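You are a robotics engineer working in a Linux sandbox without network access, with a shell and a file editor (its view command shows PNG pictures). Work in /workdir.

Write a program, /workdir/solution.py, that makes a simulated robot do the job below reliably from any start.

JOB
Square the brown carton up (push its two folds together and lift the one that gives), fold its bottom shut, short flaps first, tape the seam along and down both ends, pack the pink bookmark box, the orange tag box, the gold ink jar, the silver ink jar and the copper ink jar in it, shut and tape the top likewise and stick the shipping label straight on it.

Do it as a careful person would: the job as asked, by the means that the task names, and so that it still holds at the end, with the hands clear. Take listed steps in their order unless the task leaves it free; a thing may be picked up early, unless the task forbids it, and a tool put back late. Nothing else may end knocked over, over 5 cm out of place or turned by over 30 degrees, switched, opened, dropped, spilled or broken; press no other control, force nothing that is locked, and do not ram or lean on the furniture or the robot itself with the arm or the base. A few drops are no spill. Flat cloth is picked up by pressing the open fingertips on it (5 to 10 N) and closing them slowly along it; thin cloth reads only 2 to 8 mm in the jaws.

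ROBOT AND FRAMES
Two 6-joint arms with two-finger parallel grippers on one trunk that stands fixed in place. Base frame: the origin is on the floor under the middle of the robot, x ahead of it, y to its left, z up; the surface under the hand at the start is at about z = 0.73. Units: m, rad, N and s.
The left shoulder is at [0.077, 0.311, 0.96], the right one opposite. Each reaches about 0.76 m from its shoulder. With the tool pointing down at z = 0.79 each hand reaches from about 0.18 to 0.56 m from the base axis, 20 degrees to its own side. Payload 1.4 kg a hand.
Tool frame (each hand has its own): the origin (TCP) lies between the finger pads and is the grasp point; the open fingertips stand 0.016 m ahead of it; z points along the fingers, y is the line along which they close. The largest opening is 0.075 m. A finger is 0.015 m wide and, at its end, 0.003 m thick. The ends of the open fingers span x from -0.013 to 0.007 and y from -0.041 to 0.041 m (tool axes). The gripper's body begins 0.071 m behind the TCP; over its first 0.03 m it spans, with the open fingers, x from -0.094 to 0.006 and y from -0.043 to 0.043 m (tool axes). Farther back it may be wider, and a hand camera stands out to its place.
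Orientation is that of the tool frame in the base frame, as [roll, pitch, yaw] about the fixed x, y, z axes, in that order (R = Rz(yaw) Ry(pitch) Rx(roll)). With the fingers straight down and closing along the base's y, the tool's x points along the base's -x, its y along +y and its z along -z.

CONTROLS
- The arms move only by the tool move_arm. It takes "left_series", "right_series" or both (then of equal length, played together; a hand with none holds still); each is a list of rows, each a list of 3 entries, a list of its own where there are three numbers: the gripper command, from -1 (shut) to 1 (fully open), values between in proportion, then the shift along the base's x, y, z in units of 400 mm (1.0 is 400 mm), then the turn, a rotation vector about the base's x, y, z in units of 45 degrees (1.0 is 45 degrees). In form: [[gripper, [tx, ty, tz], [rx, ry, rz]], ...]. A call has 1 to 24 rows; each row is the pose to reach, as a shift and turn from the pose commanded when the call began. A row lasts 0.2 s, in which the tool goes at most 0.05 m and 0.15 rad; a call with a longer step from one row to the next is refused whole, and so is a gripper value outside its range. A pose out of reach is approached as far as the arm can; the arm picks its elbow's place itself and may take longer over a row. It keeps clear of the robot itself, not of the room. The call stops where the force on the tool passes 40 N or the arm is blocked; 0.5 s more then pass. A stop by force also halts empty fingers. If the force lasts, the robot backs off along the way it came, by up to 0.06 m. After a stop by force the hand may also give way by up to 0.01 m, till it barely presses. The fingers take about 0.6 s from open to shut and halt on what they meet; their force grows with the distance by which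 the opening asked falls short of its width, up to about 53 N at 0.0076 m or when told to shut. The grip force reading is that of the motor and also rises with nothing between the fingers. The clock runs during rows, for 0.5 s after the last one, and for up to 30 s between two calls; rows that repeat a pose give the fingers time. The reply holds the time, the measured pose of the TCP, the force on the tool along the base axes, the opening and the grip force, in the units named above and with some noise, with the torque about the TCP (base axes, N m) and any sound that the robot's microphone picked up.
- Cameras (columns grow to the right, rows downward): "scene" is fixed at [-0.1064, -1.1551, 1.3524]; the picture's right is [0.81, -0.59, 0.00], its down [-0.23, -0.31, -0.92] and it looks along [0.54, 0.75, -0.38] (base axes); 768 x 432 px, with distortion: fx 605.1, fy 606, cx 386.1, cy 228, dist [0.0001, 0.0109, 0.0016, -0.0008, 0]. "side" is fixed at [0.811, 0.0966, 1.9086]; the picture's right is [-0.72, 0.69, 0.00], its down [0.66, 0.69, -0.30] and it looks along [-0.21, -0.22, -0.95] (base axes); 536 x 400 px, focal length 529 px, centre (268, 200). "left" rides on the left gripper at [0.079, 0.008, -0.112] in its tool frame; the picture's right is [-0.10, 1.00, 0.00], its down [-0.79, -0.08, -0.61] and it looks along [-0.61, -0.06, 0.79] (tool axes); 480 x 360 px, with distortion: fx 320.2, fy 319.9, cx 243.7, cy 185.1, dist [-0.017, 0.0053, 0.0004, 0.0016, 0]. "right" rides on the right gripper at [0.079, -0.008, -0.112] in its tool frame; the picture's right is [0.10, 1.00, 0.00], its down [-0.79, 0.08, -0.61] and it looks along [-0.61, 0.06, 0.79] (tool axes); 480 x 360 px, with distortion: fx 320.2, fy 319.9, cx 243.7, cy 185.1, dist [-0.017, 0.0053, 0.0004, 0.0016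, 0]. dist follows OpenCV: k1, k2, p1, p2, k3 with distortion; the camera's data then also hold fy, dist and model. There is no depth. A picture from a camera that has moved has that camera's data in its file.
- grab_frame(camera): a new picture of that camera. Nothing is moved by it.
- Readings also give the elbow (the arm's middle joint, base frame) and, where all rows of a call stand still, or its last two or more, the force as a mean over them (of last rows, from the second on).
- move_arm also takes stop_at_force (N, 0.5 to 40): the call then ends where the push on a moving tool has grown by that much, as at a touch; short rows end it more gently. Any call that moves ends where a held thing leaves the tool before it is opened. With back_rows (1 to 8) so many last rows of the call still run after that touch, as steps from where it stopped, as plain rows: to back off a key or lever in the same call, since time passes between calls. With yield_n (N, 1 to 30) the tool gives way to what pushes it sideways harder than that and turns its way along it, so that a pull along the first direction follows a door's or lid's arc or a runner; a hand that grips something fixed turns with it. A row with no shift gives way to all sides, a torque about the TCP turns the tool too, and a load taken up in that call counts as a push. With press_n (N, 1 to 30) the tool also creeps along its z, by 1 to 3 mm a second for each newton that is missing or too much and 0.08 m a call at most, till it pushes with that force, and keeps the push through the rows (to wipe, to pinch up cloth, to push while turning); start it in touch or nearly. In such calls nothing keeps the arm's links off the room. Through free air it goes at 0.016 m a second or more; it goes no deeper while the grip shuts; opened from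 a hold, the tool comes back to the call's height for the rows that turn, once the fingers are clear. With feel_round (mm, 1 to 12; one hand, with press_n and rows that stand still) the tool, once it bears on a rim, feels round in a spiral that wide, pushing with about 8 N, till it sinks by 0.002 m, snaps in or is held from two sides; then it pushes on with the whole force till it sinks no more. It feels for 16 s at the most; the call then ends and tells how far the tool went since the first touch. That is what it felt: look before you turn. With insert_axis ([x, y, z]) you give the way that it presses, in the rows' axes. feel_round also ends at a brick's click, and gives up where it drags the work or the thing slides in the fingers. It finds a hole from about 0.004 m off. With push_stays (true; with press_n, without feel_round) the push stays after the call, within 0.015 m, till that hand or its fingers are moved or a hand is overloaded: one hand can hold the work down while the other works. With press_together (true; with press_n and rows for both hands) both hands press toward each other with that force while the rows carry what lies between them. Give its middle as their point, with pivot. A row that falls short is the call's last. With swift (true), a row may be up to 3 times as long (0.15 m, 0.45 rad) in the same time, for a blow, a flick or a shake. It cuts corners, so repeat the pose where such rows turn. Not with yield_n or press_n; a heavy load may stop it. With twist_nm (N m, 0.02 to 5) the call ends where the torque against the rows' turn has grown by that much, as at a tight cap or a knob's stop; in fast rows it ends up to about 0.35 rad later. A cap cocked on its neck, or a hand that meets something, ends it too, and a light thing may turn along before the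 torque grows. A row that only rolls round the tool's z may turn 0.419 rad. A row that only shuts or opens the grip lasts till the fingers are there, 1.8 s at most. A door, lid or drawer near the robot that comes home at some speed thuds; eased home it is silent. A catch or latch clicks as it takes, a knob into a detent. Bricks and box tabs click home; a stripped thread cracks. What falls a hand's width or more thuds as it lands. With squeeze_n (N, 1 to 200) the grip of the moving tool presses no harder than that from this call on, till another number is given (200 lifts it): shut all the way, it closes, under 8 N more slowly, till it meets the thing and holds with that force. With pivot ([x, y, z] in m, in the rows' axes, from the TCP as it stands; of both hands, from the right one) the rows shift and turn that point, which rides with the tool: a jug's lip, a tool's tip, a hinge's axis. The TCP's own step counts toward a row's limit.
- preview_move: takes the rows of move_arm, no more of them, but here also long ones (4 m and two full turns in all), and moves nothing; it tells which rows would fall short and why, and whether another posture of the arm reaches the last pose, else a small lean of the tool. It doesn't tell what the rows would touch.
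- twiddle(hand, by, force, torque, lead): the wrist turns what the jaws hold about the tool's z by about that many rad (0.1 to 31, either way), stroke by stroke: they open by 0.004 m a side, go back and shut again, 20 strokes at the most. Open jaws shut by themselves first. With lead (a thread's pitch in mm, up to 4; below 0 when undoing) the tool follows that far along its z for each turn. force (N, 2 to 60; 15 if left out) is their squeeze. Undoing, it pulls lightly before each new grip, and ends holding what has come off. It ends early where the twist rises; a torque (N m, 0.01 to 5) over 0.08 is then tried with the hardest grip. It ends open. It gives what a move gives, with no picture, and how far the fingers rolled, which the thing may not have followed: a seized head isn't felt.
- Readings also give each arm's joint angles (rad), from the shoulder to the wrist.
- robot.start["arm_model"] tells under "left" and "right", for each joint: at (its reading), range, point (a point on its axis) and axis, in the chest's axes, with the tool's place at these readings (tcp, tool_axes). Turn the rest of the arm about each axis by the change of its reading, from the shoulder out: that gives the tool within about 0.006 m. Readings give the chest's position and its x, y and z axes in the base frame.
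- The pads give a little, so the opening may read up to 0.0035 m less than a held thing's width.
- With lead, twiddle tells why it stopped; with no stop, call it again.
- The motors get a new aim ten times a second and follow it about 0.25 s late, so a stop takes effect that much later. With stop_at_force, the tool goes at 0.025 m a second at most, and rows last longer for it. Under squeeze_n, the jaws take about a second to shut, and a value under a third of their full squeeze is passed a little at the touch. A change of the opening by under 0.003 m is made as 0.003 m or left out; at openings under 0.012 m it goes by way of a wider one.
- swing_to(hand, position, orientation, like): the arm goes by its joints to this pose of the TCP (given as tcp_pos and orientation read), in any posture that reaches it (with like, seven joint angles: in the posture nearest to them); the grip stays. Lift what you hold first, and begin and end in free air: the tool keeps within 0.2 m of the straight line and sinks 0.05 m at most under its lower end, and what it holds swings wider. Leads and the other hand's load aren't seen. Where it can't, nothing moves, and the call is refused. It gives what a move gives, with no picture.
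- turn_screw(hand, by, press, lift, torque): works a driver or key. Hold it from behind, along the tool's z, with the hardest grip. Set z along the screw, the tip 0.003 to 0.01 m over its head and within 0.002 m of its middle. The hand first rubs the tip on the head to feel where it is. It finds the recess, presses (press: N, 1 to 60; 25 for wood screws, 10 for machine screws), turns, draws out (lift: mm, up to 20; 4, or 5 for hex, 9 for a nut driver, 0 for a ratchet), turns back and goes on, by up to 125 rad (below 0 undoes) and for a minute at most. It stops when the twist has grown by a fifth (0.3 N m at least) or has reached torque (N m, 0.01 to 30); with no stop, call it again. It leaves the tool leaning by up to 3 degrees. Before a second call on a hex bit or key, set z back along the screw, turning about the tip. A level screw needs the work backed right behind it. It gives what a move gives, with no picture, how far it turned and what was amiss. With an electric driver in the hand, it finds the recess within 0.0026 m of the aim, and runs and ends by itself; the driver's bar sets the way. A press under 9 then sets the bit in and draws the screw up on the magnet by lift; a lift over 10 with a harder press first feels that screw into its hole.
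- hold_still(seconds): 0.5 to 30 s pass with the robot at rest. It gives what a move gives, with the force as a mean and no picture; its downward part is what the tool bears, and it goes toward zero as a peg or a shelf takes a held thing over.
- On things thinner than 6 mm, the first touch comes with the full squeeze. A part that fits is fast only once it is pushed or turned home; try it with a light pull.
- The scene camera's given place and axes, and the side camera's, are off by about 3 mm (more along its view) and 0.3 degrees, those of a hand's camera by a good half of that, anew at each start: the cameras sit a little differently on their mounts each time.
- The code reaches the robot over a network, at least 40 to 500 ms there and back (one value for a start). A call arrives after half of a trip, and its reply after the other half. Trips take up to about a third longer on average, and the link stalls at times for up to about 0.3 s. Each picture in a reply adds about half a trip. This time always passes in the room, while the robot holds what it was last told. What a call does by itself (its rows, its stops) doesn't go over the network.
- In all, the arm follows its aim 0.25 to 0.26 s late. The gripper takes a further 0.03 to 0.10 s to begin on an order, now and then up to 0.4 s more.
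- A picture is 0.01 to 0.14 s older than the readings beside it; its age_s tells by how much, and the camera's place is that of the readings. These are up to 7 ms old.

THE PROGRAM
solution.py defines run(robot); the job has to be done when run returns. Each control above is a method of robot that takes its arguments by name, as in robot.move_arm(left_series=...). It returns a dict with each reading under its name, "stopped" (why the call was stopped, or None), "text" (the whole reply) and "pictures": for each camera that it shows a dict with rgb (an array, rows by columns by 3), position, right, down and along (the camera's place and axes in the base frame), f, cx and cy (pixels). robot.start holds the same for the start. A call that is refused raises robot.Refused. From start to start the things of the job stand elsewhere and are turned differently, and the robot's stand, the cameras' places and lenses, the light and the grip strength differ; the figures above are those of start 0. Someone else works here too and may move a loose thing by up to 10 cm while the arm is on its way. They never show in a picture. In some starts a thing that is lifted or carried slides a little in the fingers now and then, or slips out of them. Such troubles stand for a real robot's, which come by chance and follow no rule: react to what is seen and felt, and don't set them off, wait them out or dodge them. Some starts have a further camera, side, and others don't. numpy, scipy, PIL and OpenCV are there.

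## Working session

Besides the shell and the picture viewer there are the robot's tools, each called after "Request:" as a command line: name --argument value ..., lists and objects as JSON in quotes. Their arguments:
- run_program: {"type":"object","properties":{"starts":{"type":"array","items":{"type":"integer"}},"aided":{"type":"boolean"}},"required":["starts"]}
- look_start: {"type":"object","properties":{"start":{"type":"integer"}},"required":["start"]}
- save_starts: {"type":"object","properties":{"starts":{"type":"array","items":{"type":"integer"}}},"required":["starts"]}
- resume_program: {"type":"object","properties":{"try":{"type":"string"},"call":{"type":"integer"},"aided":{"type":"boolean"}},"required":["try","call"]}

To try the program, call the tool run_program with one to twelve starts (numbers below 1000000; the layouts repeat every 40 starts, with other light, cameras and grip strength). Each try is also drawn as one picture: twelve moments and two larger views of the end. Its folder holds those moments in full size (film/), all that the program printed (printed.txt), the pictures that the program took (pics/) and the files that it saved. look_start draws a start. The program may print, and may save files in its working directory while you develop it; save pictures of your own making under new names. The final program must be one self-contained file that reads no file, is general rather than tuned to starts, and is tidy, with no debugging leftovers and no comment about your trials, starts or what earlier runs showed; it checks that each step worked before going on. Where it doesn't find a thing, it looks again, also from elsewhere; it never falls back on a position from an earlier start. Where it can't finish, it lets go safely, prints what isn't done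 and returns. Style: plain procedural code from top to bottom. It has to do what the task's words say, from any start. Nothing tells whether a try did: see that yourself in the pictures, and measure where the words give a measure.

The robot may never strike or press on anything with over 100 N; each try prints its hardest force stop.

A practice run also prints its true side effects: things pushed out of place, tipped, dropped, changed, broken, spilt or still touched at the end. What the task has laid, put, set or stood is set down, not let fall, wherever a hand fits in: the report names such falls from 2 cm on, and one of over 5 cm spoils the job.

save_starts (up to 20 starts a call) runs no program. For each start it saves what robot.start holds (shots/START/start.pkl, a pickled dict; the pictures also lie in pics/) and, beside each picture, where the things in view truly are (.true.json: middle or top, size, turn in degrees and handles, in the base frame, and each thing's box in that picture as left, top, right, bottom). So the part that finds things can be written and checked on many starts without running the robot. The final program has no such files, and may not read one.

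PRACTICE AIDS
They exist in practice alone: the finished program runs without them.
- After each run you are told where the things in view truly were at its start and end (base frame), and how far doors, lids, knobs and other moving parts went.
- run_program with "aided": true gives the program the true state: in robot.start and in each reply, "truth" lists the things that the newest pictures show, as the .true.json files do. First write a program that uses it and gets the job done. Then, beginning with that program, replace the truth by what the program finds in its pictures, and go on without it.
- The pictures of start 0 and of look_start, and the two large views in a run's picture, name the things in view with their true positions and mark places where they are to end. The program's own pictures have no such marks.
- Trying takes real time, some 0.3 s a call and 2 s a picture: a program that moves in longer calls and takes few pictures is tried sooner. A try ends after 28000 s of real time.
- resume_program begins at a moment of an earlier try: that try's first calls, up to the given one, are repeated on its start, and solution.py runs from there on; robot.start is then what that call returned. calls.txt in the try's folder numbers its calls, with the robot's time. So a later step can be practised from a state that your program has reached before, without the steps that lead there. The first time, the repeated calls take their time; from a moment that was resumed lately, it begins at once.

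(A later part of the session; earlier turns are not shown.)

```bash
cd /workdir; cat src/base.py
```

```text
import numpy as np
import cv2
from scipy.ndimage import map_coordinates
from scipy.optimize import least_squares
from scipy.spatial.transform import Rotation

S = {}
HANDS = ('left', 'right')
OTHER = {'left': 'right', 'right': 'left'}
EX, EY, EZ = np.eye(3)
TABLE = 0.73
LOW = np.array([-2.58, -1.535, 0.035, -1.535, -1.535, -2.059])
HIGH = np.array([2.58, 2.059, 3.05, 1.535, 1.535, 2.059])
DRAG = np.radians([0.42, 1.0, 1.0, 1.0, 1.1, 0.85])
STIFF = np.array([80.0, 80.0, 80.0, 10.0, 10.0, 10.0])
TIP = np.array([0.001, 0.0, 0.016])
TIP_CORNERS = np.array([[x, y, 0.016] for x in (-0.004, 0.007) for y in (-0.002, 0.002)])


class Trouble(Exception):
    pass


# ---------------------------------------------------------------- geometry

def vec(*a):
    return np.array(a, float)


def unit(v):
    v = np.asarray(v, float)
    return v / np.linalg.norm(v)


def heading(deg):
    return vec(np.cos(np.radians(deg)), np.sin(np.radians(deg)), 0)


def bearing(v):
    return np.degrees(np.arctan2(v[1], v[0]))


def wrap(deg, period=360):
    return (deg + period / 2) % period - period / 2


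def from_rotvec(v):
    a = np.sqrt(v[0] * v[0] + v[1] * v[1] + v[2] * v[2])
    if a < 1e-12:
        return np.eye(3)
    K = np.array([[0, -v[2], v[1]], [v[2], 0, -v[0]], [-v[1], v[0], 0]]) / a
    return np.eye(3) + np.sin(a) * K + (1 - np.cos(a)) * K @ K


def rot(axis, deg):
    return from_rotvec(unit(axis) * np.radians(deg))


def turns(axis, a):
    """Rotations about base axis number axis, for an array of angles."""
    M, i, j = np.zeros(np.shape(a) + (3, 3)), (axis + 1) % 3, (axis + 2) % 3
    M[..., axis, axis] = 1
    M[..., i, i] = M[..., j, j] = np.cos(a)
    M[..., j, i], M[..., i, j] = np.sin(a), -np.sin(a)
    return M


def rotvec(R):
    return Rotation.from_matrix(R).as_rotvec()


def cross(a, b):
    return vec(a[1] * b[2] - a[2] * b[1], a[2] * b[0] - a[0] * b[2], a[0] * b[1] - a[1] * b[0])


def frame(z, x):
    z = unit(z)
    x = unit(np.asarray(x, float) - z * np.dot(x, z))
    return np.stack([x, cross(z, x), z], 1)


def between(a, b, t):
    return a[0] + (b[0] - a[0]) * t, from_rotvec(rotvec(b[1] @ a[1].T) * t) @ a[1]


def shifted(a, by):
    return a[0] + by, a[1]


def within(outer, inner):
    return outer[0] + outer[1] @ inner[0], outer[1] @ inner[1]


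def tip_at(p, R, tip=TIP):
    return np.asarray(p, float) - R @ tip, R


def touching(p, R, into):
    """The tool pose whose shut fingertips just meet a surface at p, pressing along into."""
    ahead = ((TIP_CORNERS - TIP) @ (into @ R)[..., None]).max(-2)
    return p - ahead * into - R @ TIP, R


# ---------------------------------------------------------------- the arms' model

def shoulder(hand):
    return vec(0.06, 0.3 if hand == 'left' else -0.3, 0.96)


def links(hand, q):
    """Elbow, wrist and tool pose of the nominal arm at these joint angles."""
    turn, upper, lower = turns(2, q[..., 0]), q[..., 1, None], q[..., 1, None] + q[..., 2, None] - 0.2402
    ahead = turn[..., 0]
    elbow = shoulder(hand) + (0.02 + 0.264 * np.sin(upper)) * ahead + 0.264 * np.cos(upper) * EZ
    wrist = elbow + 0.2522 * (np.sin(lower) * ahead + np.cos(lower) * EZ)
    link = turn @ turns(1, q[..., 1] + q[..., 2] + q[..., 3] - np.pi / 2)
    R = (link @ turns(2, q[..., 4]) @ turns(0, q[..., 5]))[..., ::-1] * vec(-1, 1, 1)
    return elbow, wrist, wrist + 0.074 * link[..., 0] + 0.1663 * R[..., 2] + 0.044 * R[..., 0], R


def forward(hand, q):
    return links(hand, q)[2:]


def inverse(hand, p, R):
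    """The joint angles of the nominal arm for a tool pose; the elbow comes out beyond straight where it is too far."""
    x, z = R[..., 0], R[..., 2]
    w = p - 0.1663 * z - 0.044 * x - shoulder(hand)
    q1 = np.arctan2(w[..., 1], w[..., 0])
    turn = turns(2, q1)
    q5 = np.arcsin(np.clip((z * turn[..., 1]).sum(-1), -1, 1))
    pitch = (np.arctan2(-z[..., 2], (z * turn[..., 0]).sum(-1)) + 2) % (2 * np.pi) - 2
    link = turn @ turns(1, pitch) @ turns(2, q5)
    q6 = np.arctan2((x * link[..., 1]).sum(-1), -(x * link[..., 2]).sum(-1))
    r, h = np.hypot(w[..., 0], w[..., 1]) - 0.02 - 0.074 * np.cos(pitch), w[..., 2] + 0.074 * np.sin(pitch)
    c = (r * r + h * h - 0.264 ** 2 - 0.2522 ** 2) / (2 * 0.264 * 0.2522)
    bend = np.where(c < 1, np.arccos(np.clip(c, -1, 1)), 1 - c)
    q2 = np.arctan2(r, h) - np.arctan2(0.2522 * np.sin(bend), 0.264 + 0.2522 * np.cos(bend))
    q3 = bend + 0.2402
    return np.stack([q1, q2, q3, pitch - (q2 + q3 - np.pi / 2), q5, q6], -1)


def true_pose(hand, q, fault=None):
    """Where the tool really is at these joint readings, given the arm's joint offsets and the shift and tilt of its base."""
    fault = S['fault'][hand] if fault is None else fault
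    p, R = forward(hand, q + fault[:6])
    B = from_rotvec(vec(fault[9], fault[10], 0))
    return shoulder(hand) + (p - shoulder(hand)) @ B.T + fault[6:9], B @ R


def joints(hand, p, R):
    """The joint readings that bring the tool to a true pose."""
    fault = S['fault'][hand]
    B = from_rotvec(vec(-fault[9], -fault[10], 0))
    return inverse(hand, shoulder(hand) + (p - fault[6:9] - shoulder(hand)) @ B.T, B @ R) - fault[:6]


def strain(hand, q, force, point):
    """How far the soft joints must be led for a point of the tool to push with this force."""
    p, R = forward(hand, q + np.vstack([np.zeros(6), np.eye(6) * 1e-4]))
    tips = p + R @ point
    return (tips[1:] - tips[0]) @ force / 1e-4 / STIFF


def lead(hand, at, force, point=TIP):
    """How far the tool's aim must lie beyond a pose for a point of it to push with this force."""
    q = joints(hand, *at)
    return np.linalg.norm(forward(hand, q + strain(hand, q, force, point))[0] - forward(hand, q)[0])


def slack(q):
    """How far the joints stay from their ends (rad); below 0 they are out of range."""
    return np.minimum(np.minimum(q - LOW, HIGH - q).min(-1), q[..., 2] - 0.45)


def room(hand, p, R):
    return slack(joints(hand, p, R))


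def read_pose(hand, reply=None):
    r = reply or S['last']
    return vec(*r[hand + '_tcp_pos']), Rotation.from_euler('xyz', r[hand + '_orientation']).as_matrix()


def read_joints(hand):
    return inverse(hand, *read_pose(hand))


def pose(hand):
    return true_pose(hand, read_joints(hand))


def goal(hand):
    return true_pose(hand, S['want'][hand])


def tip(hand):
    p, R = pose(hand)
    return p + R @ S['point'][hand]


def lag(hand):
    p, R = goal(hand)
    return np.linalg.norm(tip(hand) - p - R @ S['point'][hand])


def width(hand):
    return S['last'][hand + '_gripper_width']


# ---------------------------------------------------------------- moving

def begin(robot):
    S.update(robot=robot, last=robot.start, things={}, at={}, maybe=[], taken={}, packed=[], attempt=0, heard='', cast={}, nudge={}, fixed=[name for name in robot.start['pictures'] if name not in HANDS])
    for key in ('aim', 'want'):
        S[key] = {h: read_joints(h) for h in HANDS}
    for key, n in (('fault', 11), ('way', 6), ('trim', 6), ('push', 3), ('load', 4), ('held', (0, 4))):
        S[key] = {h: np.zeros(n) for h in HANDS}
    S['grip'] = {h: 1.0 for h in HANDS}
    S['point'] = {h: TIP for h in HANDS}


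def steps(a, b, step, turn):
    return max(1, int(np.ceil(max(np.linalg.norm(b[0] - a[0]) / step, np.linalg.norm(rotvec(b[1] @ a[1].T)) / turn))))


def play(plan, **options):
    """Runs equally long lists of (joint angles, push) for one hand or both, leading each joint by its friction and load."""
    aims = {}
    for h, path in plan.items():
        if min(slack(q) for q, _ in path) < min(0.02, slack(S['want'][h]) - 0.03):
            raise Trouble('a pose is out of the %s arm\'s reach' % h)
    for h, path in plan.items():
        aims[h] = [forward(h, S['aim'][h])]
        for q, push in path:
            S['way'][h] = np.clip(S['way'][h] + (q - S['want'][h]) / 0.005, -1, 1)
            S['trim'][h] = S['trim'][h] * np.exp(-np.abs(q - S['want'][h]).max() / 0.6)
            more = DRAG * S['way'][h] + S['trim'][h]
            more += strain(h, q, push, S['point'][h]) + strain(h, q, S['load'][h][3] * EZ, S['load'][h][:3])
            aims[h].append(forward(h, np.clip(q + more, np.maximum(LOW + 0.01, vec(-9, -9, 0.3, -9, -9, -9)), HIGH - 0.01)))
            S['want'][h], S['push'][h] = q, push
    rows = []
    for i in range(len(path)):
        n = max(steps(a[i], a[i + 1], 0.049, 0.147) for a in aims.values())
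        rows += [{h: between(a[i], a[i + 1], (k + 1) / n) for h, a in aims.items()} for k in range(n)]
    for i in range(0, len(rows), 24):
        series = {}
        for h in plan:
            p0, R0 = forward(h, S['aim'][h])
            series[h + '_series'] = [[float(S['grip'][h]), ((row[h][0] - p0) / 0.4).tolist(), (rotvec(row[h][1] @ R0.T) / (np.pi / 4)).tolist()]
                                     for row in rows[i:i + 24]]
            S['aim'][h] = inverse(h, *rows[i:i + 24][-1][h])
        reply = S['last'] = S['robot'].move_arm(**series, **options)
        trace(reply, plan)
        S['heard'] += str(reply.get('heard'))
        if reply['stopped'] or 'out of reach' in reply['text']:
            take_stock(plan, reply['stopped'])
            return False
    return True


def take_stock(moved, stopped):
    """After a call has ended early. A stop takes the lead off both arms, so the one that stood by has to press down anew."""
    for hand in HANDS:
        q = read_joints(hand)
        if stopped:
            S['aim'][hand] = q
        elif hand in moved:
            S['aim'][hand] = q + DRAG * np.sign(S['aim'][hand] - q)
        if hand in moved:
            S['want'][hand] = q
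            for key in ('way', 'trim', 'push'):
                S[key][hand] = S[key][hand] * 0
    for hand in HANDS:
        if stopped and S['push'][hand].any():
            S['push'][hand] = S['push'][hand] * EZ
            stay(hand)
    S['last']['stopped'] = stopped


def move(step=0.03, turn=0.12, rest=1, options=None, **ways):
    """Moves one hand or both along straight lines through lists of (place, axes) or (place, axes, push); two lists go together."""
    count, plan = max(len(w) for w in ways.values()), {h: [] for h in ways}
    for h, way in ways.items():
        way = [goal(h) + (S['push'][h],)] + list(way) + [way[-1]] * (count - len(way))
        for i in range(count):
            way[i + 1] = (tuple(way[i + 1]) + way[i][2:])[:3]
        ways[h] = way
    for i in range(count):
        n = max(max(steps(w[i], w[i + 1], step, turn), int(np.ceil(np.linalg.norm(w[i + 1][2] - w[i][2]) / 2))) for w in ways.values())
        for h, w in ways.items():
            plan[h] += [(joints(h, *between(w[i], w[i + 1], t)), w[i][2] + (w[i + 1][2] - w[i][2]) * t) for t in np.arange(1, n + 1) / n]
    return play({h: path + path[-1:] * rest for h, path in plan.items()}, **(options or {}))


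def go(hand, *poses, **kw):
    return move(**{hand: poses}, **kw)


def must(done, what):
    if not done:
        raise Trouble(what)


def push(**forces):
    return move(**{h: [goal(h) + (f,)] for h, f in forces.items()})


def press(hand, at, force):
    """Presses down at a pose with as much of a force as the soft arm gives without taking itself for blocked."""
    force = min(force, force * 0.075 / (lead(hand, at, -force * EZ, S['point'][hand]) + 1e-9))
    must(any(go(hand, at + (-share * force * EZ,), step=0.01) for share in (1, 0.7)), 'the %s hand cannot press there' % hand)


def stay(*hands, rows=2, **options):
    return play({h: [(S['want'][h], S['push'][h])] * rows for h in hands}, **options)


def settle(*hands, tol=0.0015, tries=3):
    """Leads the joints of hands in free air on till they stand where they are wanted."""
    for _ in range(tries):
        off = [h for h in hands if lag(h) > tol]
        if not off:
            return
        for h in off:
            miss = S['want'][h] - read_joints(h)
            miss[np.abs(miss) < 0.002] = 0
            way = S['way'][h]
            S['trim'][h] = np.clip(S['trim'][h] + 0.8 * miss * np.abs(way), -0.12, 0.12)
            S['way'][h] = np.where(miss == 0, way, np.sign(miss) * np.where(way * miss > 0, 1, 0.7))
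        stay(*off)


def open_to(hand, opening):
    """Sets the opening that the fingers take with the next move."""
    S['grip'][hand] = np.clip(opening / 0.0375 - 1, -1, 1)


def grip(hand, opening, rows=3, **options):
    open_to(hand, opening)
    stay(hand, rows=rows, **options)
    return width(hand)


# ---------------------------------------------------------------- planning

def box(middle, axes, half):
    return np.asarray(middle, float), axes, np.asarray(half, float)


def obstacles(*but):
    """The table, the robot's trunk and the known things as boxes, without those named."""
    fixed = [box([0.7, 0, TABLE - 0.2], np.eye(3), [0.55, 2, 0.2]), box([-0.12, 0, 0.59], np.eye(3), [0.3, 0.42, 0.3]),
             box([-0.19, 0, 0.9], np.eye(3), [0.3, 0.35, 0.1])]
    return fixed + [b for name, boxes in S['things'].items() if name not in but for b in boxes]


def hand_shape(hand, opening=None):
    """Balls that cover a hand and what it holds: tool x, y, z, radius and the gap that each should keep."""
    half = ((S['grip'][hand] + 1) * 0.0375 if opening is None else opening) / 2
    balls = []
    for d in np.arange(0.012, 0.088, 0.005):
        thick = 0.002 + 0.176 * d + 0.18 * max(0, d - 0.025)
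        balls += [[x, y, 0.016 - d, 0, 0.13 * d] for x in (0.007, -0.004 - 0.9 * d) for y in (-half - thick, half + thick)]
    balls += [[0.002 - 0.45 * d, side * (half + 0.36 * d - 0.012), 0.016 - d, 0.01, 0.008] for d in (0.05, 0.072) for side in (-1, 1)]
    balls += [[x, y, -0.086, 0.016, 0.012] for x in (-0.08, -0.056, -0.032, -0.008) for y in (-0.03, 0, 0.03)]
    balls += [[0.079, 0, -0.115, 0.02, 0.012], [0.05, 0, -0.125, 0.01, 0.012], [0.02, 0, -0.13, 0.012, 0.012]]
    balls += [[-0.044, 0, z, 0.036, 0.015] for z in (-0.125, -0.166, -0.2)]
    return np.vstack([balls, np.c_[S['held'][hand], np.full(len(S['held'][hand]), 0.012)]])


def arm_balls(hand, q, shape):
    """The middles of the balls of a hand and its arm at joint readings q, with their radii and gaps."""
    p, R = true_pose(hand, q)
    q = q + S['fault'][hand][:6]
    elbow, wrist = links(hand, q)[:2]
    link = turns(2, q[..., 0]) @ turns(1, q[..., 1] + q[..., 2] + q[..., 3] - np.pi / 2)
    motor = [wrist + link @ vec(x, 0, z) for x, z in ((0.074, 0.052), (0.074, 0.084), (0.035, 0.03))]
    arm = np.stack(motor + [wrist + (elbow - wrist) * t for t in (0, 0.25, 0.5, 0.75, 1)] + [elbow + (shoulder(hand) - elbow) * t for t in (0.2, 0.4)], -2)
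    middles = np.concatenate([p[..., None, :] + shape[:, :3] @ R.swapaxes(-1, -2), arm], -2)
    return middles, np.r_[shape[:, 3], [0.033] * 3, [0.045] * 4, [0.06, 0.06, 0.05]], np.r_[shape[:, 4], [0.02] * 10]


def gaps(middles, boxes):
    """The distance of points from the nearest box; below 0 inside."""
    flat = middles.reshape(-1, 3).astype(np.float32)
    best = np.full(len(flat), np.inf, np.float32)
    for middle, axes, half in boxes:
        d = np.abs(flat @ axes.astype(np.float32) - (middle @ axes).astype(np.float32)) - half.astype(np.float32)
        outside = np.maximum(d, 0)
        best = np.minimum(best, np.sqrt(np.einsum('ij,ij->i', outside, outside)) + np.minimum(np.maximum(np.maximum(d[:, 0], d[:, 1]), d[:, 2]), 0))
    return best.reshape(middles.shape[:-1])


def apart(middles, hand, q):
    """The distance of points from an arm that stands at q."""
    others, radii, _ = arm_balls(hand, q, hand_shape(hand))
    keep = np.r_[np.arange(0, 64, 7), np.arange(64, len(radii))]
    d = np.sqrt(np.maximum((middles ** 2).sum(-1)[..., None] - 2 * middles @ others[keep].T + (others[keep] ** 2).sum(-1), 0))
    return (d - np.maximum(radii[keep], 0.012)).min(-1)


def crowding(hand, q, other):
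    """The least distance from the axis of one hand to that of the other arm; the robot stops where it falls to about 0.12."""
    lines = []
    for h, angles in ((hand, q), (OTHER[hand], other)):
        elbow, wrist, p, R = links(h, angles)
        lines.append([np.stack([p, p + R @ vec(-0.044, 0, -0.086), p + R @ vec(-0.044, 0, -0.166)], -2)[..., None, :],
                      np.stack([elbow + (end - elbow) * t for end in (wrist, shoulder(h)) for t in np.arange(0, 0.9, 0.2)], -2)[..., None, :, :]])
    return np.minimum(*[np.linalg.norm(a[0] - b[1], axis=-1).min((-2, -1)) for a, b in (lines, lines[::-1])])


def give(hand, p, R, force):
    """About how far the soft wrist gives when the tool pushes with a force."""
    lever = p - links(hand, joints(hand, p, R))[1]
    return np.linalg.norm(np.cross(lever, force), axis=-1) * np.linalg.norm(lever, axis=-1) / STIFF[3]


def tool_axes():
    """Orientations of the tool all over the lower half of the sphere."""
    if 'axes' not in S:
        S['axes'] = np.array([rot(heading(az + 90), -tilt) @ frame(-EZ, heading(spin))
                              for tilt in range(0, 91, 10) for az in np.linspace(0, 360, int(24 * np.sin(np.radians(tilt))) + 1, endpoint=False)
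                              for spin in range(0, 360, 20)])
    return S['axes']


def pose_costs(hand, p, R, boxes, other=None, opening=None, soft=()):
    """What speaks against each of many tool poses: joints near their ends, boxes and the other arm too near.
    The fingers' ends may touch the soft boxes."""
    q = joints(hand, p, R)
    free = slack(q)
    cost, ok = np.full(len(q), np.inf), free > 0.08
    if ok.any():
        middles, radii, gap = arm_balls(hand, q[ok], hand_shape(hand, opening))
        d = gaps(middles, boxes)
        if len(soft):
            d[:, 12:] = np.minimum(d[:, 12:], gaps(middles[:, 12:], soft) + 0.003)
        wrist = np.linalg.norm((middles[:, -7] - shoulder(hand))[:, :2], axis=1)
        cost[ok] = (np.maximum(0.45 - free[ok], 0) / 0.25) ** 2 + (np.maximum(0.16 - wrist, 0) / 0.03) ** 2
        cost[ok] += (np.maximum(0.16 - np.linalg.norm(middles[:, 64:86] - shoulder(hand), axis=-1).min(-1), 0) / 0.02) ** 2
        if other is not None:
            d = np.minimum(d, apart(middles, OTHER[hand], other) - 0.01)
            cost[ok] += (np.maximum(0.16 - crowding(hand, q[ok], other), 0) / 0.01) ** 2
        clear = ((d - radii) / gap).min(-1)
        cost[ok] += (np.maximum(1.3 - clear, 0) / 0.6) ** 2 + (np.maximum(0.5 - clear, 0) / 0.12) ** 2
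    return cost


def touches(at, into, **more):
    """A stage at which the shut fingertips meet a surface."""
    return dict(poses=touching(at, tool_axes(), into), opening=0, **more)


def pinches(at, normal, opening, **more):
    """A stage at which the fingers close along a normal."""
    first = frame(cross(normal, vec(0.3, 0.2, 1)), normal)[:, [1, 0, 2]] * vec(-1, 1, 1)
    R = np.array([rot(normal, a) @ first * flip for a in range(0, 360, 5) for flip in (vec(1, 1, 1), vec(-1, -1, 1))])
    return dict(poses=(np.tile(at, (len(R), 1)), R), opening=opening, **more)


def plan(hand, stages):
    """Picks a tool pose for each stage, so that the hand keeps clear and turns little.
    A stage holds poses, opening and boxes, and perhaps soft (boxes), other (the other arm's joints),
    off (a shift that the tool must be able to make), force (with which it is to push) and extra (a cost for each pose)."""
    layers = []
    for stage in stages:
        p, R = stage['poses']
        cost = (give(hand, p, R, stage.get('force', np.zeros(3))) / 0.02) ** 2 + stage.get('extra', 0)
        for at in [p] + ([p + stage['off']] if 'off' in stage else []):
            cost = cost + pose_costs(hand, at, R, stage['boxes'], stage.get('other'), stage['opening'], stage.get('soft', ()))
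        keep = np.argsort(cost)[:500]
        keep = keep[cost[keep] < 60]
        if not len(keep):
            return None, np.inf
        total, came = cost[keep], None
        if layers:
            before, sofar, _ = layers[-1]
            swing = np.arccos(np.clip((R[keep].reshape(-1, 9) @ before[1].reshape(-1, 9).T - 1) / 2, -1, 1))
            options = sofar + (swing / 0.5) ** 2 + 0.6 * swing + 100 * (swing > 0.9)
            came, total = options.argmin(1), total + options.min(1)
        layers.append(((p[keep], R[keep]), total, came))
    k, poses = layers[-1][1].argmin(), []
    cost = layers[-1][1][k]
    for (p, R), _, came in layers[::-1]:
        poses.insert(0, (p[k], R[k]))
        k = k if came is None else came[k]
    return poses, cost


def easiest(hand, ways, boxes, opening=None):
    """Of (extra cost, list of poses), the list that the arm can follow most easily, with its cost."""
    p, R = [np.array([at[i] for _, way in ways for at in way]) for i in (0, 1)]
    costs = pose_costs(hand, p, R, boxes, None, opening).reshape(len(ways), -1).max(1) + [extra for extra, _ in ways]
    return ways[costs.argmin()][1], costs.min()


def joint_line(corners, step):
    path = [corners[0][None]]
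    for a, b in zip(corners, corners[1:]):
        n = int(np.abs(b - a).max() / step) + 1
        path.append(a + (b - a) * np.arange(1, n + 1)[:, None] / n)
    return np.vstack(path)


def travel(hand, target, roughly=False):
    """Takes a hand by its joints to a pose, on a way that keeps clear of the things and of the other arm.
    Where the robot will not go the whole way, it tries another; roughly, it is content with as far as it got."""
    for k in range(3):
        if play({hand: [(q, np.zeros(3)) for q in free_way(hand, joints(hand, *target), k)]}) or roughly:
            return
        must(not S['last']['stopped'], 'the %s arm was stopped on its way' % hand)
    raise Trouble('the %s arm does not get where it should' % hand)


def free_way(hand, q1, seed):
    """Joint angles that lead to q1 clear of everything; with seed 0, the straight way is among those tried."""
    boxes, shape = obstacles(), hand_shape(hand)
    shape = np.vstack([shape, np.r_[TIP, 0.008, 0]])

    def clearance(q):
        (middles, radii, _), other = arm_balls(hand, q, shape), S['want'][OTHER[hand]]
        return np.minimum((np.minimum(gaps(middles, boxes), apart(middles, OTHER[hand], other) - 0.01) - radii).min(-1), crowding(hand, q, other) - 0.125)

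    q0 = S['want'][hand]
    ends = np.maximum(clearance(np.array([q0, q1])), 0.004)
    ways, chance = [[q0, q1]][seed:], np.random.default_rng(seed)
    for k in range(80 * seed, 300):
        lift = [vec(0, -chance.uniform(0, 0.25 + k / 300), 0, 0, 0, 0) + chance.normal(0, 0.04 + k / 900, 6) for _ in range(2)]
        t = chance.uniform(0, 0.4, 2) * (k % 2)
        ways.append([q0, q0 + (q1 - q0) * t[0] + lift[0], q1 + (q0 - q1) * t[1] + lift[1], q1])
    best = -np.inf, None
    for way in sorted(ways, key=lambda w: np.linalg.norm(np.diff(w, axis=0), axis=1).sum()):
        q = joint_line(way, 0.04)[1:]
        if slack(q).min() < min(0.08, slack(q0), slack(q1)):
            continue
        need = np.minimum(0.03, np.minimum(ends[0] - 0.003 + 0.06 * np.abs(q - q0).max(1), ends[1] - 0.003 + 0.06 * np.abs(q - q1).max(1)))
        best = max(best, ((clearance(q) - need).min(), way), key=lambda b: b[0])
        if best[0] >= 0:
            break
    log('travel', hand, round(best[0], 3), ends.round(3))
    if best[0] < -0.02:
        raise Trouble('the %s arm finds no free way' % hand)
    return list(joint_line(best[1], 0.1)[1:]) + [q1]


def let_off(hand):
    """Notes that a hand holds nothing."""
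    S['held'][hand], S['load'][hand] = np.zeros((0, 4)), np.zeros(4)
    S['taken'].pop(hand, None)


def withdraw(hand, by, step=0.03):
    """Shifts the fingertips, leaning the tool as far as the arm needs to get there."""
    p, R = goal(hand)
    axis = cross(p - shoulder(hand), EZ)
    poses = [tip_at(p + R @ TIP + by, rot(axis, lean) @ R) for lean in (0, 6, -6, 12, -12, 18, 26, 34)]
    return go(hand, max(poses, key=lambda pose: min(room(hand, *pose), 0.15)) + (np.zeros(3),), step=step)


def park(hand):
    way = heading(10 if hand == 'left' else -25)
    travel(hand, tip_at(shoulder(hand) + 0.33 * way + 0.03 * EZ, frame(0.5 * way - EZ, -way)))


def camera_mount(hand):
    """The hand camera's place and its axes (right, down, along) in the tool frame."""
    s = 1 if hand == 'left' else -1
    right, along = vec(-0.10 * s, 1, 0), unit(vec(-0.61, -0.06 * s, 0.79))
    right = unit(right - along * (right @ along))
    return vec(0.079, 0.008 * s, -0.112), np.stack([right, cross(along, right), along], 1)


def aim_camera(hand, target, toward, distance):
    """Brings a hand's camera to look at a target, as nearly along toward as the arm allows."""
    at, axes = camera_mount(hand)
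    sight = unit(axes @ vec(0, -0.22, 1))
    R = np.concatenate([tool_axes()] * 3)
    far = distance * np.repeat([1, 0.85, 1.2], len(tool_axes()))
    p = target - far[:, None] * (R @ sight) - R @ at
    cost = pose_costs(hand, p, R, obstacles(), S['want'][OTHER[hand]], 0.075) + 12 * (1 - R @ sight @ unit(toward)) + np.abs(far / distance - 1) * 2
    i = cost.argmin()
    log('aim', hand, cost[i].round(1), (R[i] @ sight).round(2), far[i])
    travel(hand, (p[i], R[i]), roughly=True)
```

```bash
cd /workdir; cat src/flaps.py src/gun.py
```

```text
# ---------------------------------------------------------------- folding the flaps

def bent(c, flaps, angle):
    angles = c['flaps'].copy()
    angles[list(flaps)] = angle
    return dict(c, flaps=angles)


def squared(c, k):
    """The carton once it is square, the wall of flap k having kept its middle."""
    s = dict(c, opened=90.0)
    return moved(s, by=hinge(c, k)[0] - hinge(s, k)[0])


def tuck_way(hand, c, k, steps, sweep):
    """The easiest way to take flap k between the fingers and fold it through steps of flap angle, hand angle and opening.
    Gives the poses, the first two of which lead to the flap, and the point of the outer finger that bears on it."""
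    s, other = squared(c, k), S['want'][OTHER[hand]]
    at, reach, normal = flap_frame(s, k, 0)
    axis, along = cross(normal, reach), hinge(s, k)[1]
    spots = [0.054 * reach + along * side for side in np.linspace(-1, 1, 9) * (0.052 if k % 2 else 0.08)]
    p0, R0 = [np.concatenate(part) for part in zip(*[pinches(spot, normal, 0)['poses'] for spot in spots])]
    keep = R0[..., 2] @ reach < -0.3
    p0, R0 = p0[keep], R0[keep]
    corner = np.where(R0[..., 0] @ reach < 0, 0.007, -0.004)[:, None] * EX + 0.016 * EZ
    ahead = (R0 @ corner[..., None])[..., 0]
    now = rot(EZ, bearing(hinge(c, k)[1]) - bearing(along)) @ rot(axis, c['flaps'][k])
    way = [(at + (p0 - ahead + back * (0.04 * reach - 0.015 * R0[..., 2])) @ now.T, now @ R0) for back in (1, 0)]
    costs = [pose_costs(hand, p, R, obstacles('carton') + plates(c), other, 0.04) for p, R in way]
    for flap, angle, opening in steps:
        p = at + (p0 + CARD / 2 * normal) @ rot(axis, flap).T - (ahead + opening / 2 * normal) @ rot(axis, angle).T
        way.append((p, rot(axis, angle) @ R0))
        rest = [b for i, b in enumerate(plates(s)) if i != 4 + k]
        costs.append(pose_costs(hand, *way[-1], obstacles('carton'), other, opening, soft=rest))
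    costs.append(pose_costs(hand, *way[-1], obstacles('carton') + sweep, None, opening))
    i = (np.max(costs, 0) + 0.1 * np.sum(costs, 0)).argmin()
    log('tuck', k, 'cost %.1f' % np.array(costs)[:, i].max(), np.array(costs)[:, i].round(0))
    return [(p[i], R[i]) for p, R in way], corner[i], np.sign(R0[i][:, 1] @ normal) * EY


def tuck(hand, k, last, sweep=()):
    """Bends a flap in between the fingers, then opens them and pushes it on to its last angle with the outer one."""
    c, most = S['carton'], 68 if k in (0, 2) else 57
    held = [(a, a, CARD) for a in np.linspace(c['flaps'][k], most, 5)]
    pushed = [(a, a - back, opening) for a, back, opening in zip(np.linspace(most, 84 if k % 2 else 77, 5)[1:], (8, 22, 38, 55), (0.012, 0.019, 0.027, 0.035))]
    pushed += [((85 + last) / 2, 20, 0.035), (last, 15, 0.035)] if k % 2 else [(last, 12, 0.035)]
    (near, start, *way), corner, outer = tuck_way(hand, c, k, held + pushed, list(sweep))
    open_to(hand, 0.04)
    travel(hand, near)
    settle(hand, tries=1)
    go(hand, start, step=0.01)
    must(grip(hand, 0, rows=4, squeeze_n=40) > 0.001, 'the fingers missed the flap')
    must(go(hand, way[0] + (-(3 if k % 2 else 5.5) * EZ,), *way[1:5], turn=0.08), 'the flap does not fold')
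    note_carton(bent(c, [k], max(c['flaps'][k], 30)))
    for (angle, _, opening), pose in zip(pushed, way[5:]):
        open_to(hand, opening)
        S['point'][hand] = corner + opening / 2 * outer
        # A short flap that is still steep is only pressed down, as the empty carton would slide away from a push.
        steep = k % 2 and angle < 85
        go(hand, shifted(pose, -0.004 * steep * EZ) + (-(4 if k % 2 else 6) / np.sin(np.radians(angle)) * EZ,), step=0.01, turn=0.08, rest=0)
        settle(hand, tol=0.004, tries=0 if steep else 2)
    must(lag(hand) < 0.018, 'the flap does not fold')
    note_carton(bent(squared(c, k), [k], last))
    return way[-2]


def leave_flap(hand, k, above):
    S['trim'][hand] *= 0
    out = hinge(S['carton'], k)[2]
    go(hand, shifted(above, 0.004 * EZ) + (0 * EZ,), shifted(above, 0.03 * EZ + 0.005 * out), step=0.008)
    S['point'][hand] = TIP
    withdraw(hand, (hinge(S['carton'], k)[0][2] + 0.1 - tip(hand)[2]) * EZ + 0.01 * out)
    note_carton(bent(S['carton'], [k], 0.55 * S['carton']['flaps'][k] - 5))


def crease(k):
    """Pushes a short flap into the carton and pinches it against its wall, so that it stays down."""
    c = S['carton']
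    at, along, out, end = hinge(c, k)
    p, R = [np.concatenate(part) for part in zip(*[pinches(at + along * side, out, 0)['poses'] for side in np.arange(-0.045, 0.046, 0.015)])]
    p, R = p[R[..., 2] @ end < -0.7] - 0.016 * R[R[..., 2] @ end < -0.7][..., 2], R[R[..., 2] @ end < -0.7]
    steps = [(0.07, 0.008, 0.075), (0.025, 0.008, 0.075), (0, 0.016, 0.075), (-0.032, 0.02, 0.075), (-0.032, 0.012, 0.045), (-0.032, 0.004, 0.02), (-0.032, 0.003, 0.006)]
    boxes = obstacles('carton') + [b for i, b in enumerate(plates(c)) if i not in (4 + k, k % 4)]
    costs = [pose_costs('right', p + height * end - inward * out, R, boxes, None, opening) for height, inward, opening in steps]
    i = (np.max(costs, 0) + 0.1 * np.sum(costs, 0)).argmin()
    log('crease', k, 'cost %.1f' % np.array(costs)[:, i].max(), np.array(costs)[:, i].round(0))
    way = [(p[i] + height * end - inward * out, R[i]) for height, inward, _ in steps]
    open_to('right', 0.075)
    travel('right', way[0])
    settle('right', tries=1)
    S['point']['right'] = vec(0.001, -0.038 * np.sign(R[i][:, 1] @ out), 0.016)
    go('right', way[1], way[2] + (-3 * EZ,), way[3] + (-4 * EZ,), step=0.01)
    for j in (4, 5, 6):
        open_to('right', steps[j][2])
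        go('right', way[j] + (-2 * EZ,), step=0.005, rest=2)
    for j in (5, 4, 3):
        open_to('right', steps[j][2])
        go('right', way[j], step=0.005)
    go('right', way[2] + (0 * EZ,), way[1], step=0.006)
    go('right', way[0])
    S['point']['right'] = TIP
    note_carton(bent(c, [k], 88))


def seam(c, end):
    """The middle of the shut end's outer face and the direction along it, away from the left arm."""
    u = c['axes'][:, 0]
    return (hinge(c, 4 * end)[0] + hinge(c, 4 * end + 2)[0]) / 2 + CARD / 2 * EZ, u * np.sign(u @ (c['middle'] - shoulder('left')))


def press_pose(end, height, back=0.075):
    """The left hand over the near end of the seam, a finger on either side of it."""
    middle, along = seam(S['carton'], end)
    return tip_at(middle - back * along + height * EZ, frame(along - EZ, -EZ), FACE)


def press_flaps(end):
    """The left hand's open fingers, one on each long flap, press both shut and stay there."""
    across, bias = cross(EZ, seam(S['carton'], end)[1]), np.zeros(3)
    open_to('left', 0.075)
    travel('left', shifted(press_pose(end, 0.075), -0.006 * across))
    settle('left', tries=2)
    S['point']['left'] = FACE
    for height, aside, opening, force in ((0.048, -0.006, 0.075, 0), (0.03, 0.005, 0.075, 1.5), (0.018, 0.01, 0.068, 3.5), (0.008, 0.008, 0.058, 5.5),
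                                          (0, 0.004, 0.05, 8), (0, 0.004, 0.05, 13)):
        open_to('left', opening)
        p, R = shifted(press_pose(end, height), aside * across)
        press('left', (p + bias, R), force)
        miss = p + R @ FACE - tip('left')
        bias = np.clip(bias + 0.6 * miss, -0.015, 0.015) * vec(1, 1, 0)
        log('   press', height, (-1000 * miss @ shaft(S['carton'])[0]).round(0))
    must(np.linalg.norm(miss) < 0.028 and miss[2] > -0.008, 'the long flaps do not go down')
    note_carton(bent(S['carton'], range(4 * end, 4 * end + 4), 90))


def bear(hand, spots, force, others, sweep=()):
    """Presses down on the easiest of some spots of the carton, clear of the other arm at these joint angles."""
    p, R = [np.concatenate(part) for part in zip(*[touching(spot, tool_axes(), -EZ) for spot in spots])]
    boxes = obstacles('carton') + list(sweep)
    cost = np.max([pose_costs(hand, p, R, boxes, q, 0, plates(S['carton'])) for q in others], 0) + 3 * (1 + R[:, 2, 2]) ** 2
    cost += pose_costs(hand, p + 0.04 * EZ, R, boxes) + (give(hand, p, R, force * EZ) / 0.05) ** 2
    hold = p[cost.argmin()], R[cost.argmin()]
    log('bear', hand, 'cost %.1f' % cost.min())
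    S['point'][hand], S['grip'][hand] = TIP, -1
    travel(hand, shifted(hold, 0.035 * EZ))
    settle(hand, tries=1)
    go(hand, shifted(hold, 0.004 * EZ), step=0.01, rest=0)
    press(hand, hold, force)


def lift_off(hand, by=0.03 * EZ):
    go(hand, shifted(goal(hand), by) + (0 * EZ,), step=0.01)
    S['point'][hand] = TIP


def sweep_of(k):
    return [plates(bent(S['carton'], [k], a))[4 + k] for a in (0, 20, 35, 50, 65, 80)]


def fold_flaps(end):
    """The near short flap is creased so that it stays down; the right hand holds the far one, then the first long one, while the left folds on."""
    c = S['carton']
    along = seam(c, end)[1]
    across = cross(EZ, along)
    near, far = sorted((4 * end + 1, 4 * end + 3), key=lambda k: hinge(c, k)[0] @ along)
    second, first = sorted((4 * end, 4 * end + 2), key=lambda k: hinge(c, k)[0] @ across)
    if c['flaps'][[first, second]].max() < 25:
        if c['flaps'][near] < 45:
            leave_flap('right', near, tuck('right', near, 120))
            see_carton()
        crease(near)
        stand(end, 1.4)
        mark('creased')
        above = tuck('right', far, 98, sweep_of(first))
        see_carton()
    if c['flaps'][[first, second]].min() < 38:
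        above_first = tuck('left', first, 86)
        if S['push']['right'].any():
            leave_flap('right', far, above)
        note_carton(bent(S['carton'], [near, far], 90))
        see_carton()
        middle = seam(S['carton'], end)[0]
        bear('right', [middle + s * along + 0.028 * across for s in (0.03, 0.055, 0.08)], 9, [S['want']['left'], joints('left', *press_pose(end, 0.075))], sweep_of(second))
        leave_flap('left', first, above_first)
        note_carton(bent(S['carton'], [first], 90))
        see_carton()
        mark('first')
        leave_flap('left', second, tuck('left', second, 86))
        see_carton()
    press_flaps(end)
    if S['push']['right'].any():
        lift_off('right')
    see_carton()


# ---------------------------------------------------------------- the tape gun

ROLLER, ROLLER_RADIUS = vec(0.104, -0.051, 0), 0.012
GUN_BALLS = np.array([[0, 0, 0, 0.056], [0.104, -0.051, 0.013, 0.014], [0.104, -0.051, -0.013, 0.014], [0.08, -0.035, 0, 0.024]]
                     + [[x, -0.025, 0, 0.018] for x in (-0.125, -0.15, -0.175)])


def lying_gun(x):
    """The gun's frame: the roll's middle, x along the handle to the nose, z along the roll's axis."""
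    return placed(x, TABLE + 0.029)


def gun_hold(side, slant, tilt=0):
    """The tool's pose on the handle, in the gun's frame; its camera is toward the nose where side is 1."""
    return tip_at(vec(-0.08, -0.025, 0) - 0.016 * rot(EX, tilt) @ EZ, rot(EX, tilt) @ rot(EY, -slant) @ frame(-EZ, side * EX))


def gun_at(roller, toward, lean):
    """The gun in use: its handle leans from upright by lean, toward the end where the tape is torn off."""
    G = rot(cross(toward, EZ), lean) @ np.stack([-EZ, toward, cross(toward, EZ)], 1)
    return roller - G @ ROLLER, G


def beyond(outer, inner):
    """The frame in which inner is the pose that outer is in the base frame."""
    R = outer[1] @ inner[1].T
    return outer[0] - R @ inner[0], R


def grasp_gun(side, slant, tilt=0):
    """Takes the gun by its handle and lifts it a little, unless it has been moved. Taken with a tilt, it comes to lie square in the fingers."""
    open_to('right', 0.05)
    travel('right', shifted(within(lying_gun(S['at']['gun']), gun_hold(side, slant, tilt)), 0.055 * EZ))
    settle('right', tries=1)
    if not recheck('gun', 'right'):
        return False
    start = within(lying_gun(S['at']['gun']), gun_hold(side, slant, tilt))
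    go('right', shifted(start, 0.015 * EZ), step=0.02)
    go('right', start, step=0.005)
    settle('right', tries=1)
    must(0.015 < grip('right', 0, rows=5, squeeze_n=200) < 0.028 + abs(tilt) / 4000, 'the fingers missed the tape gun')
    S['hold'], S['taken']['right'] = beyond((np.zeros(3), np.eye(3)), gun_hold(side, slant)), ('gun', start)
    S['held']['right'] = np.c_[S['hold'][0] + GUN_BALLS[:, :3] @ S['hold'][1].T, GUN_BALLS[:, 3]]
    S['load']['right'] = np.r_[S['hold'][0] + S['hold'][1] @ vec(-0.01, -0.015, 0), 4.5]
    S['things'].pop('gun')
    must(go('right', shifted(start, (0.04 + abs(tilt) / 1000) * EZ), step=0.015), 'the tape gun slipped from the fingers')
    return True


def drop_gun(x):
    """Lays the gun down at a place and turn."""
    end = beyond(lying_gun(x), S['hold'])
    travel('right', shifted(end, 0.04 * EZ))
    go('right', shifted(end, 0.012 * EZ), step=0.02)
    S['load']['right'] = np.zeros(4)
    go('right', end, step=0.004)
    grip('right', 0.05)
    let_off('right')
    go('right', shifted(end, 0.055 * EZ))
    note('gun', x)


def shift_gun(x):
    """Brings the gun to a place and turn, unless it lies about there; where no one hold will do for the whole turn, in stages."""
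    if 'gun' not in S['things']:
        seek('gun', [picture(name) for name in S['fixed']])
    for _ in range(6):
        now, boxes, ways = S['at']['gun'], obstacles('gun')[1:], []
        turn = wrap(x[2] - now[2])
        if np.linalg.norm((now - x)[:2]) < 0.02 and abs(turn) < 8:
            return
        for extra, rest in [(0, 0)] + [(15 + abs(rest) / 10, rest) for rest in range(-120, 121, 20) if 0 < abs(rest) < abs(turn) - 10]:
            there = lying_gun(x - rest * EZ)
            if not rest or (gaps(there[0] + GUN_BALLS[:, :3] @ there[1].T, boxes) - GUN_BALLS[:, 3]).min() > 0.02:
                for hold in [(side, slant, tilt) for side in (-1, 1) for slant in (-30, -15, 0, 12, 22, 32, 45) for tilt in range(-30, 31, 10)]:
                    ends = within(lying_gun(now), gun_hold(*hold)), within(there, gun_hold(*hold[:2]))
                    ways.append((extra + abs(hold[1] - 22) / 30 + abs(hold[2]) / 3, [shifted(end, rise * EZ) + (hold, rest) for end in ends for rise in (0.005, 0.055)]))
        way, cost = easiest('right', ways, boxes, 0.05)
        log('shift gun', 'cost %.1f' % cost, way[0][2:])
        if cost > 80:
            del S['things']['gun']
            raise Trouble('the tape gun is out of reach')
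        if grasp_gun(*way[0][2]):
            drop_gun(x - way[0][3] * EZ)
            recheck('gun', 'right')
    raise Trouble('the tape gun does not come to lie where it should')


def gun_rest():
    """Where the gun lies between its uses, so that it can be taken the right way round for taping."""
    return vec(max(0.45, S['edge'] + 0.08), min(-0.56, bench()[0][1] - 0.31), 45)


def roller_to(place, lean, force, **kw):
    along = seam(S['carton'], 0)[1]
    if not go('right', beyond(gun_at(place, along, lean), S['hold']) + (force,), **kw):
        raise Trouble('the tape gun was stopped')
    return tip('right') - place


def roll_face(start, ahead, into, stations):
    """Rolls along a face of the carton through stations of distance, lean and force. Gives the start anew, on the face as it was felt."""
    for gone, lean, force in stations:
        sunk = roller_to(start + gone * ahead, lean, force * into, step=0.012) @ into
        log('     off %.0f' % (1000 * gone), (1000 * (tip('right') - start - gone * ahead) @ shaft(S['carton'])[0]).round(0))
        must(sunk < 0.025, 'the tape gun has left the carton')
        start = start + np.sign(sunk) * np.clip(abs(sunk) - 0.003, 0, 0.008) * into
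    return start


def round_edge(edge, ahead, into, lean, force, fall, clear):
    """Creeps on till the roller sinks round an edge by fall, or is clear of it, and gives the start on the next face.
    Close to the edge it presses only with this force, since the soft arm leaps round it and a long leap tears the tape."""
    for gone in np.arange(-0.018, 0.036, 0.0045):
        close = (tip('right') - edge) @ ahead > -0.015
        sunk = roller_to(edge + gone * ahead, lean, (force if close else 4.5) * into, step=0.012) @ into
        past = (tip('right') - edge) @ ahead
        log('     edge %.0f past %.0f sunk %.0f' % (1000 * gone, 1000 * past, 1000 * sunk), close)
        if sunk > fall or past > clear:
            return edge + past * ahead + ROLLER_RADIUS * into
    raise Trouble('the tape gun did not come round the carton\'s edge')


def tape(end):
    """One stroke: up the far wall, along the seam and down the near wall, where the tape is torn off."""
    must(grasp_gun(1, 22) or grasp_gun(1, 22), 'the tape gun keeps moving')
    middle, along = seam(S['carton'], end)
    S['point']['right'] = S['hold'][0] + S['hold'][1] @ ROLLER
    across = cross(EZ, along)
    start = middle + (LONG / 2 + CARD + ROLLER_RADIUS) * along + 0.004 * across - 0.055 * EZ
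    travel('right', beyond(gun_at(start + 0.045 * along + 0.06 * EZ, along, 0), S['hold']))
    roller_to(start + 0.03 * along - 0.006 * EZ, -10, 0 * EZ, step=0.02)
    settle('right', tries=1)
    roller_to(start + 0.01 * along - 0.004 * EZ, -10, 0 * EZ, step=0.008, rest=0)
    start = roll_face(start, EZ, -along, [(0.004, -10, 5), (0.019, -10, 5)])
    S['heard'] = ''
    start = roll_face(start, EZ, -along, [(0.031, -10, 5)])
    start = round_edge(start + 0.055 * EZ, EZ, -along, -9, 2.2, 0.015, 0.015)
    start = roll_face(start + 0.003 * across, -along, -EZ, [(0.007, -3, 5), (0.016, 0, 8), (0.035, 8, 8), (0.07, 10, 8), (0.113, 12, 8)])
    lift_off('left', 0.03 * EZ - 0.01 * along)
    stroke = [beyond(gun_at(middle - s * along + z * EZ, along, lean), S['hold']) for s, z, lean in ((0, 0.012, 12), (0.06, 0.012, 32), (0.12, 0.012, 50), (0.13, -0.06, 54))]
    bear('left', [middle + s * along + 0.058 * across for s in (-0.045, -0.03, -0.015)], 16, [joints('right', *pose) for pose in stroke])
    mark('steady')
    start = roll_face(start, -along, -EZ, [(0.143, 23, 8), (0.173, 35, 8), (0.198, 45, 7)])
    start = round_edge(start - (LONG + 0.005) * along, -along, -EZ, 47, 4, 0.007, 1)
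    torn = 'snap' in S['heard']
    for depth, lean in ((0.009, 50), (0.015, 53), (0.025, 54), (0.037, 54), (0.05, 54)):
        miss = roller_to(start - depth * EZ, lean, 5 * along, step=0.012)
        log('     near', depth, (1000 * miss @ shaft(S['carton'])[0]).round(0), 'F', (S['last']['right_wrist_force'] @ shaft(S['carton'])[0]).round(0))
    start = start - depth * EZ
    roller_to(start - 0.004 * along, 54, 0 * EZ, rest=0)
    roller_to(start - 0.05 * along + 0.015 * EZ, 54, 0 * EZ, step=0.008)
    go('right', shifted(goal('right'), 0.09 * EZ))
    lift_off('left')
    S['point']['right'] = TIP
    log('heard', S['heard'].replace('None', ''))
    park('left')
    drop_gun(gun_rest())
    must(not torn, 'the tape tore')


def tape_shows(view, at, along, across):
    """Whether a strip as wide as the tape stands out by its hue near a place on the carton; None where the view does not show that place."""
    points = at + np.arange(-24, 25)[:, None] * 0.002 * across + vec(-0.004, 0, 0.004)[:, None, None] * along
    hue = np.where(in_sight(view, points[1], []), sample(view['hues'], pixels(view, points)[0]).mean(0) @ vec(1.3, 0.7), np.nan)
    rises = np.array([[np.mean(hue[m + side * np.arange(5, 10)] - hue[m + side * np.arange(14, 19)]) for side in (-1, 1)] for m in range(18, 31)])
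    return max(rises.min(1).max(), (-rises).min(1).max()) > 0.09 if np.isfinite(rises).all() else None


def check_tape(end):
    """Looks at the seam and at both ends of the carton, each with the nearer hand."""
    (middle, along), views = seam(S['carton'], end), [picture('scene')]
    across = cross(EZ, along)
    for hand, out in (('right', along), ('left', -along)):
        S['grip'][hand] = -1
        aim_camera(hand, middle + LONG / 2 * out - 0.02 * EZ, -out - 0.8 * EZ, 0.27)
        views.append(picture(hand))
        park(hand)
        wall = [tape_shows(views[-1], middle + (LONG / 2 + CARD) * out - depth * EZ, EZ, across) for depth in (0.018, 0.032)]
        log('  tape wall', hand, wall)
        must(False not in wall, 'the tape does not run down both ends')
    top = [tape_shows(view, middle + s * along, along, across) for view in views for s in np.linspace(-0.09, 0.09, 7)]
    log('  tape top', top)
    must(top.count(True) >= top.count(False), 'the tape does not cover the seam')


def seal(end):
    """Folds the end that is up shut and tapes it."""
    flaps = range(4 * end, 4 * end + 4)
    if S['carton']['flaps'][flaps].max() >= 25:
        view_carton(flaps)
    shift_gun(gun_rest())
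    stand(end, 1.2)
    fold_flaps(end)
    mark('shut')
    tape(end)
    view_carton()
    check_tape(end)
```

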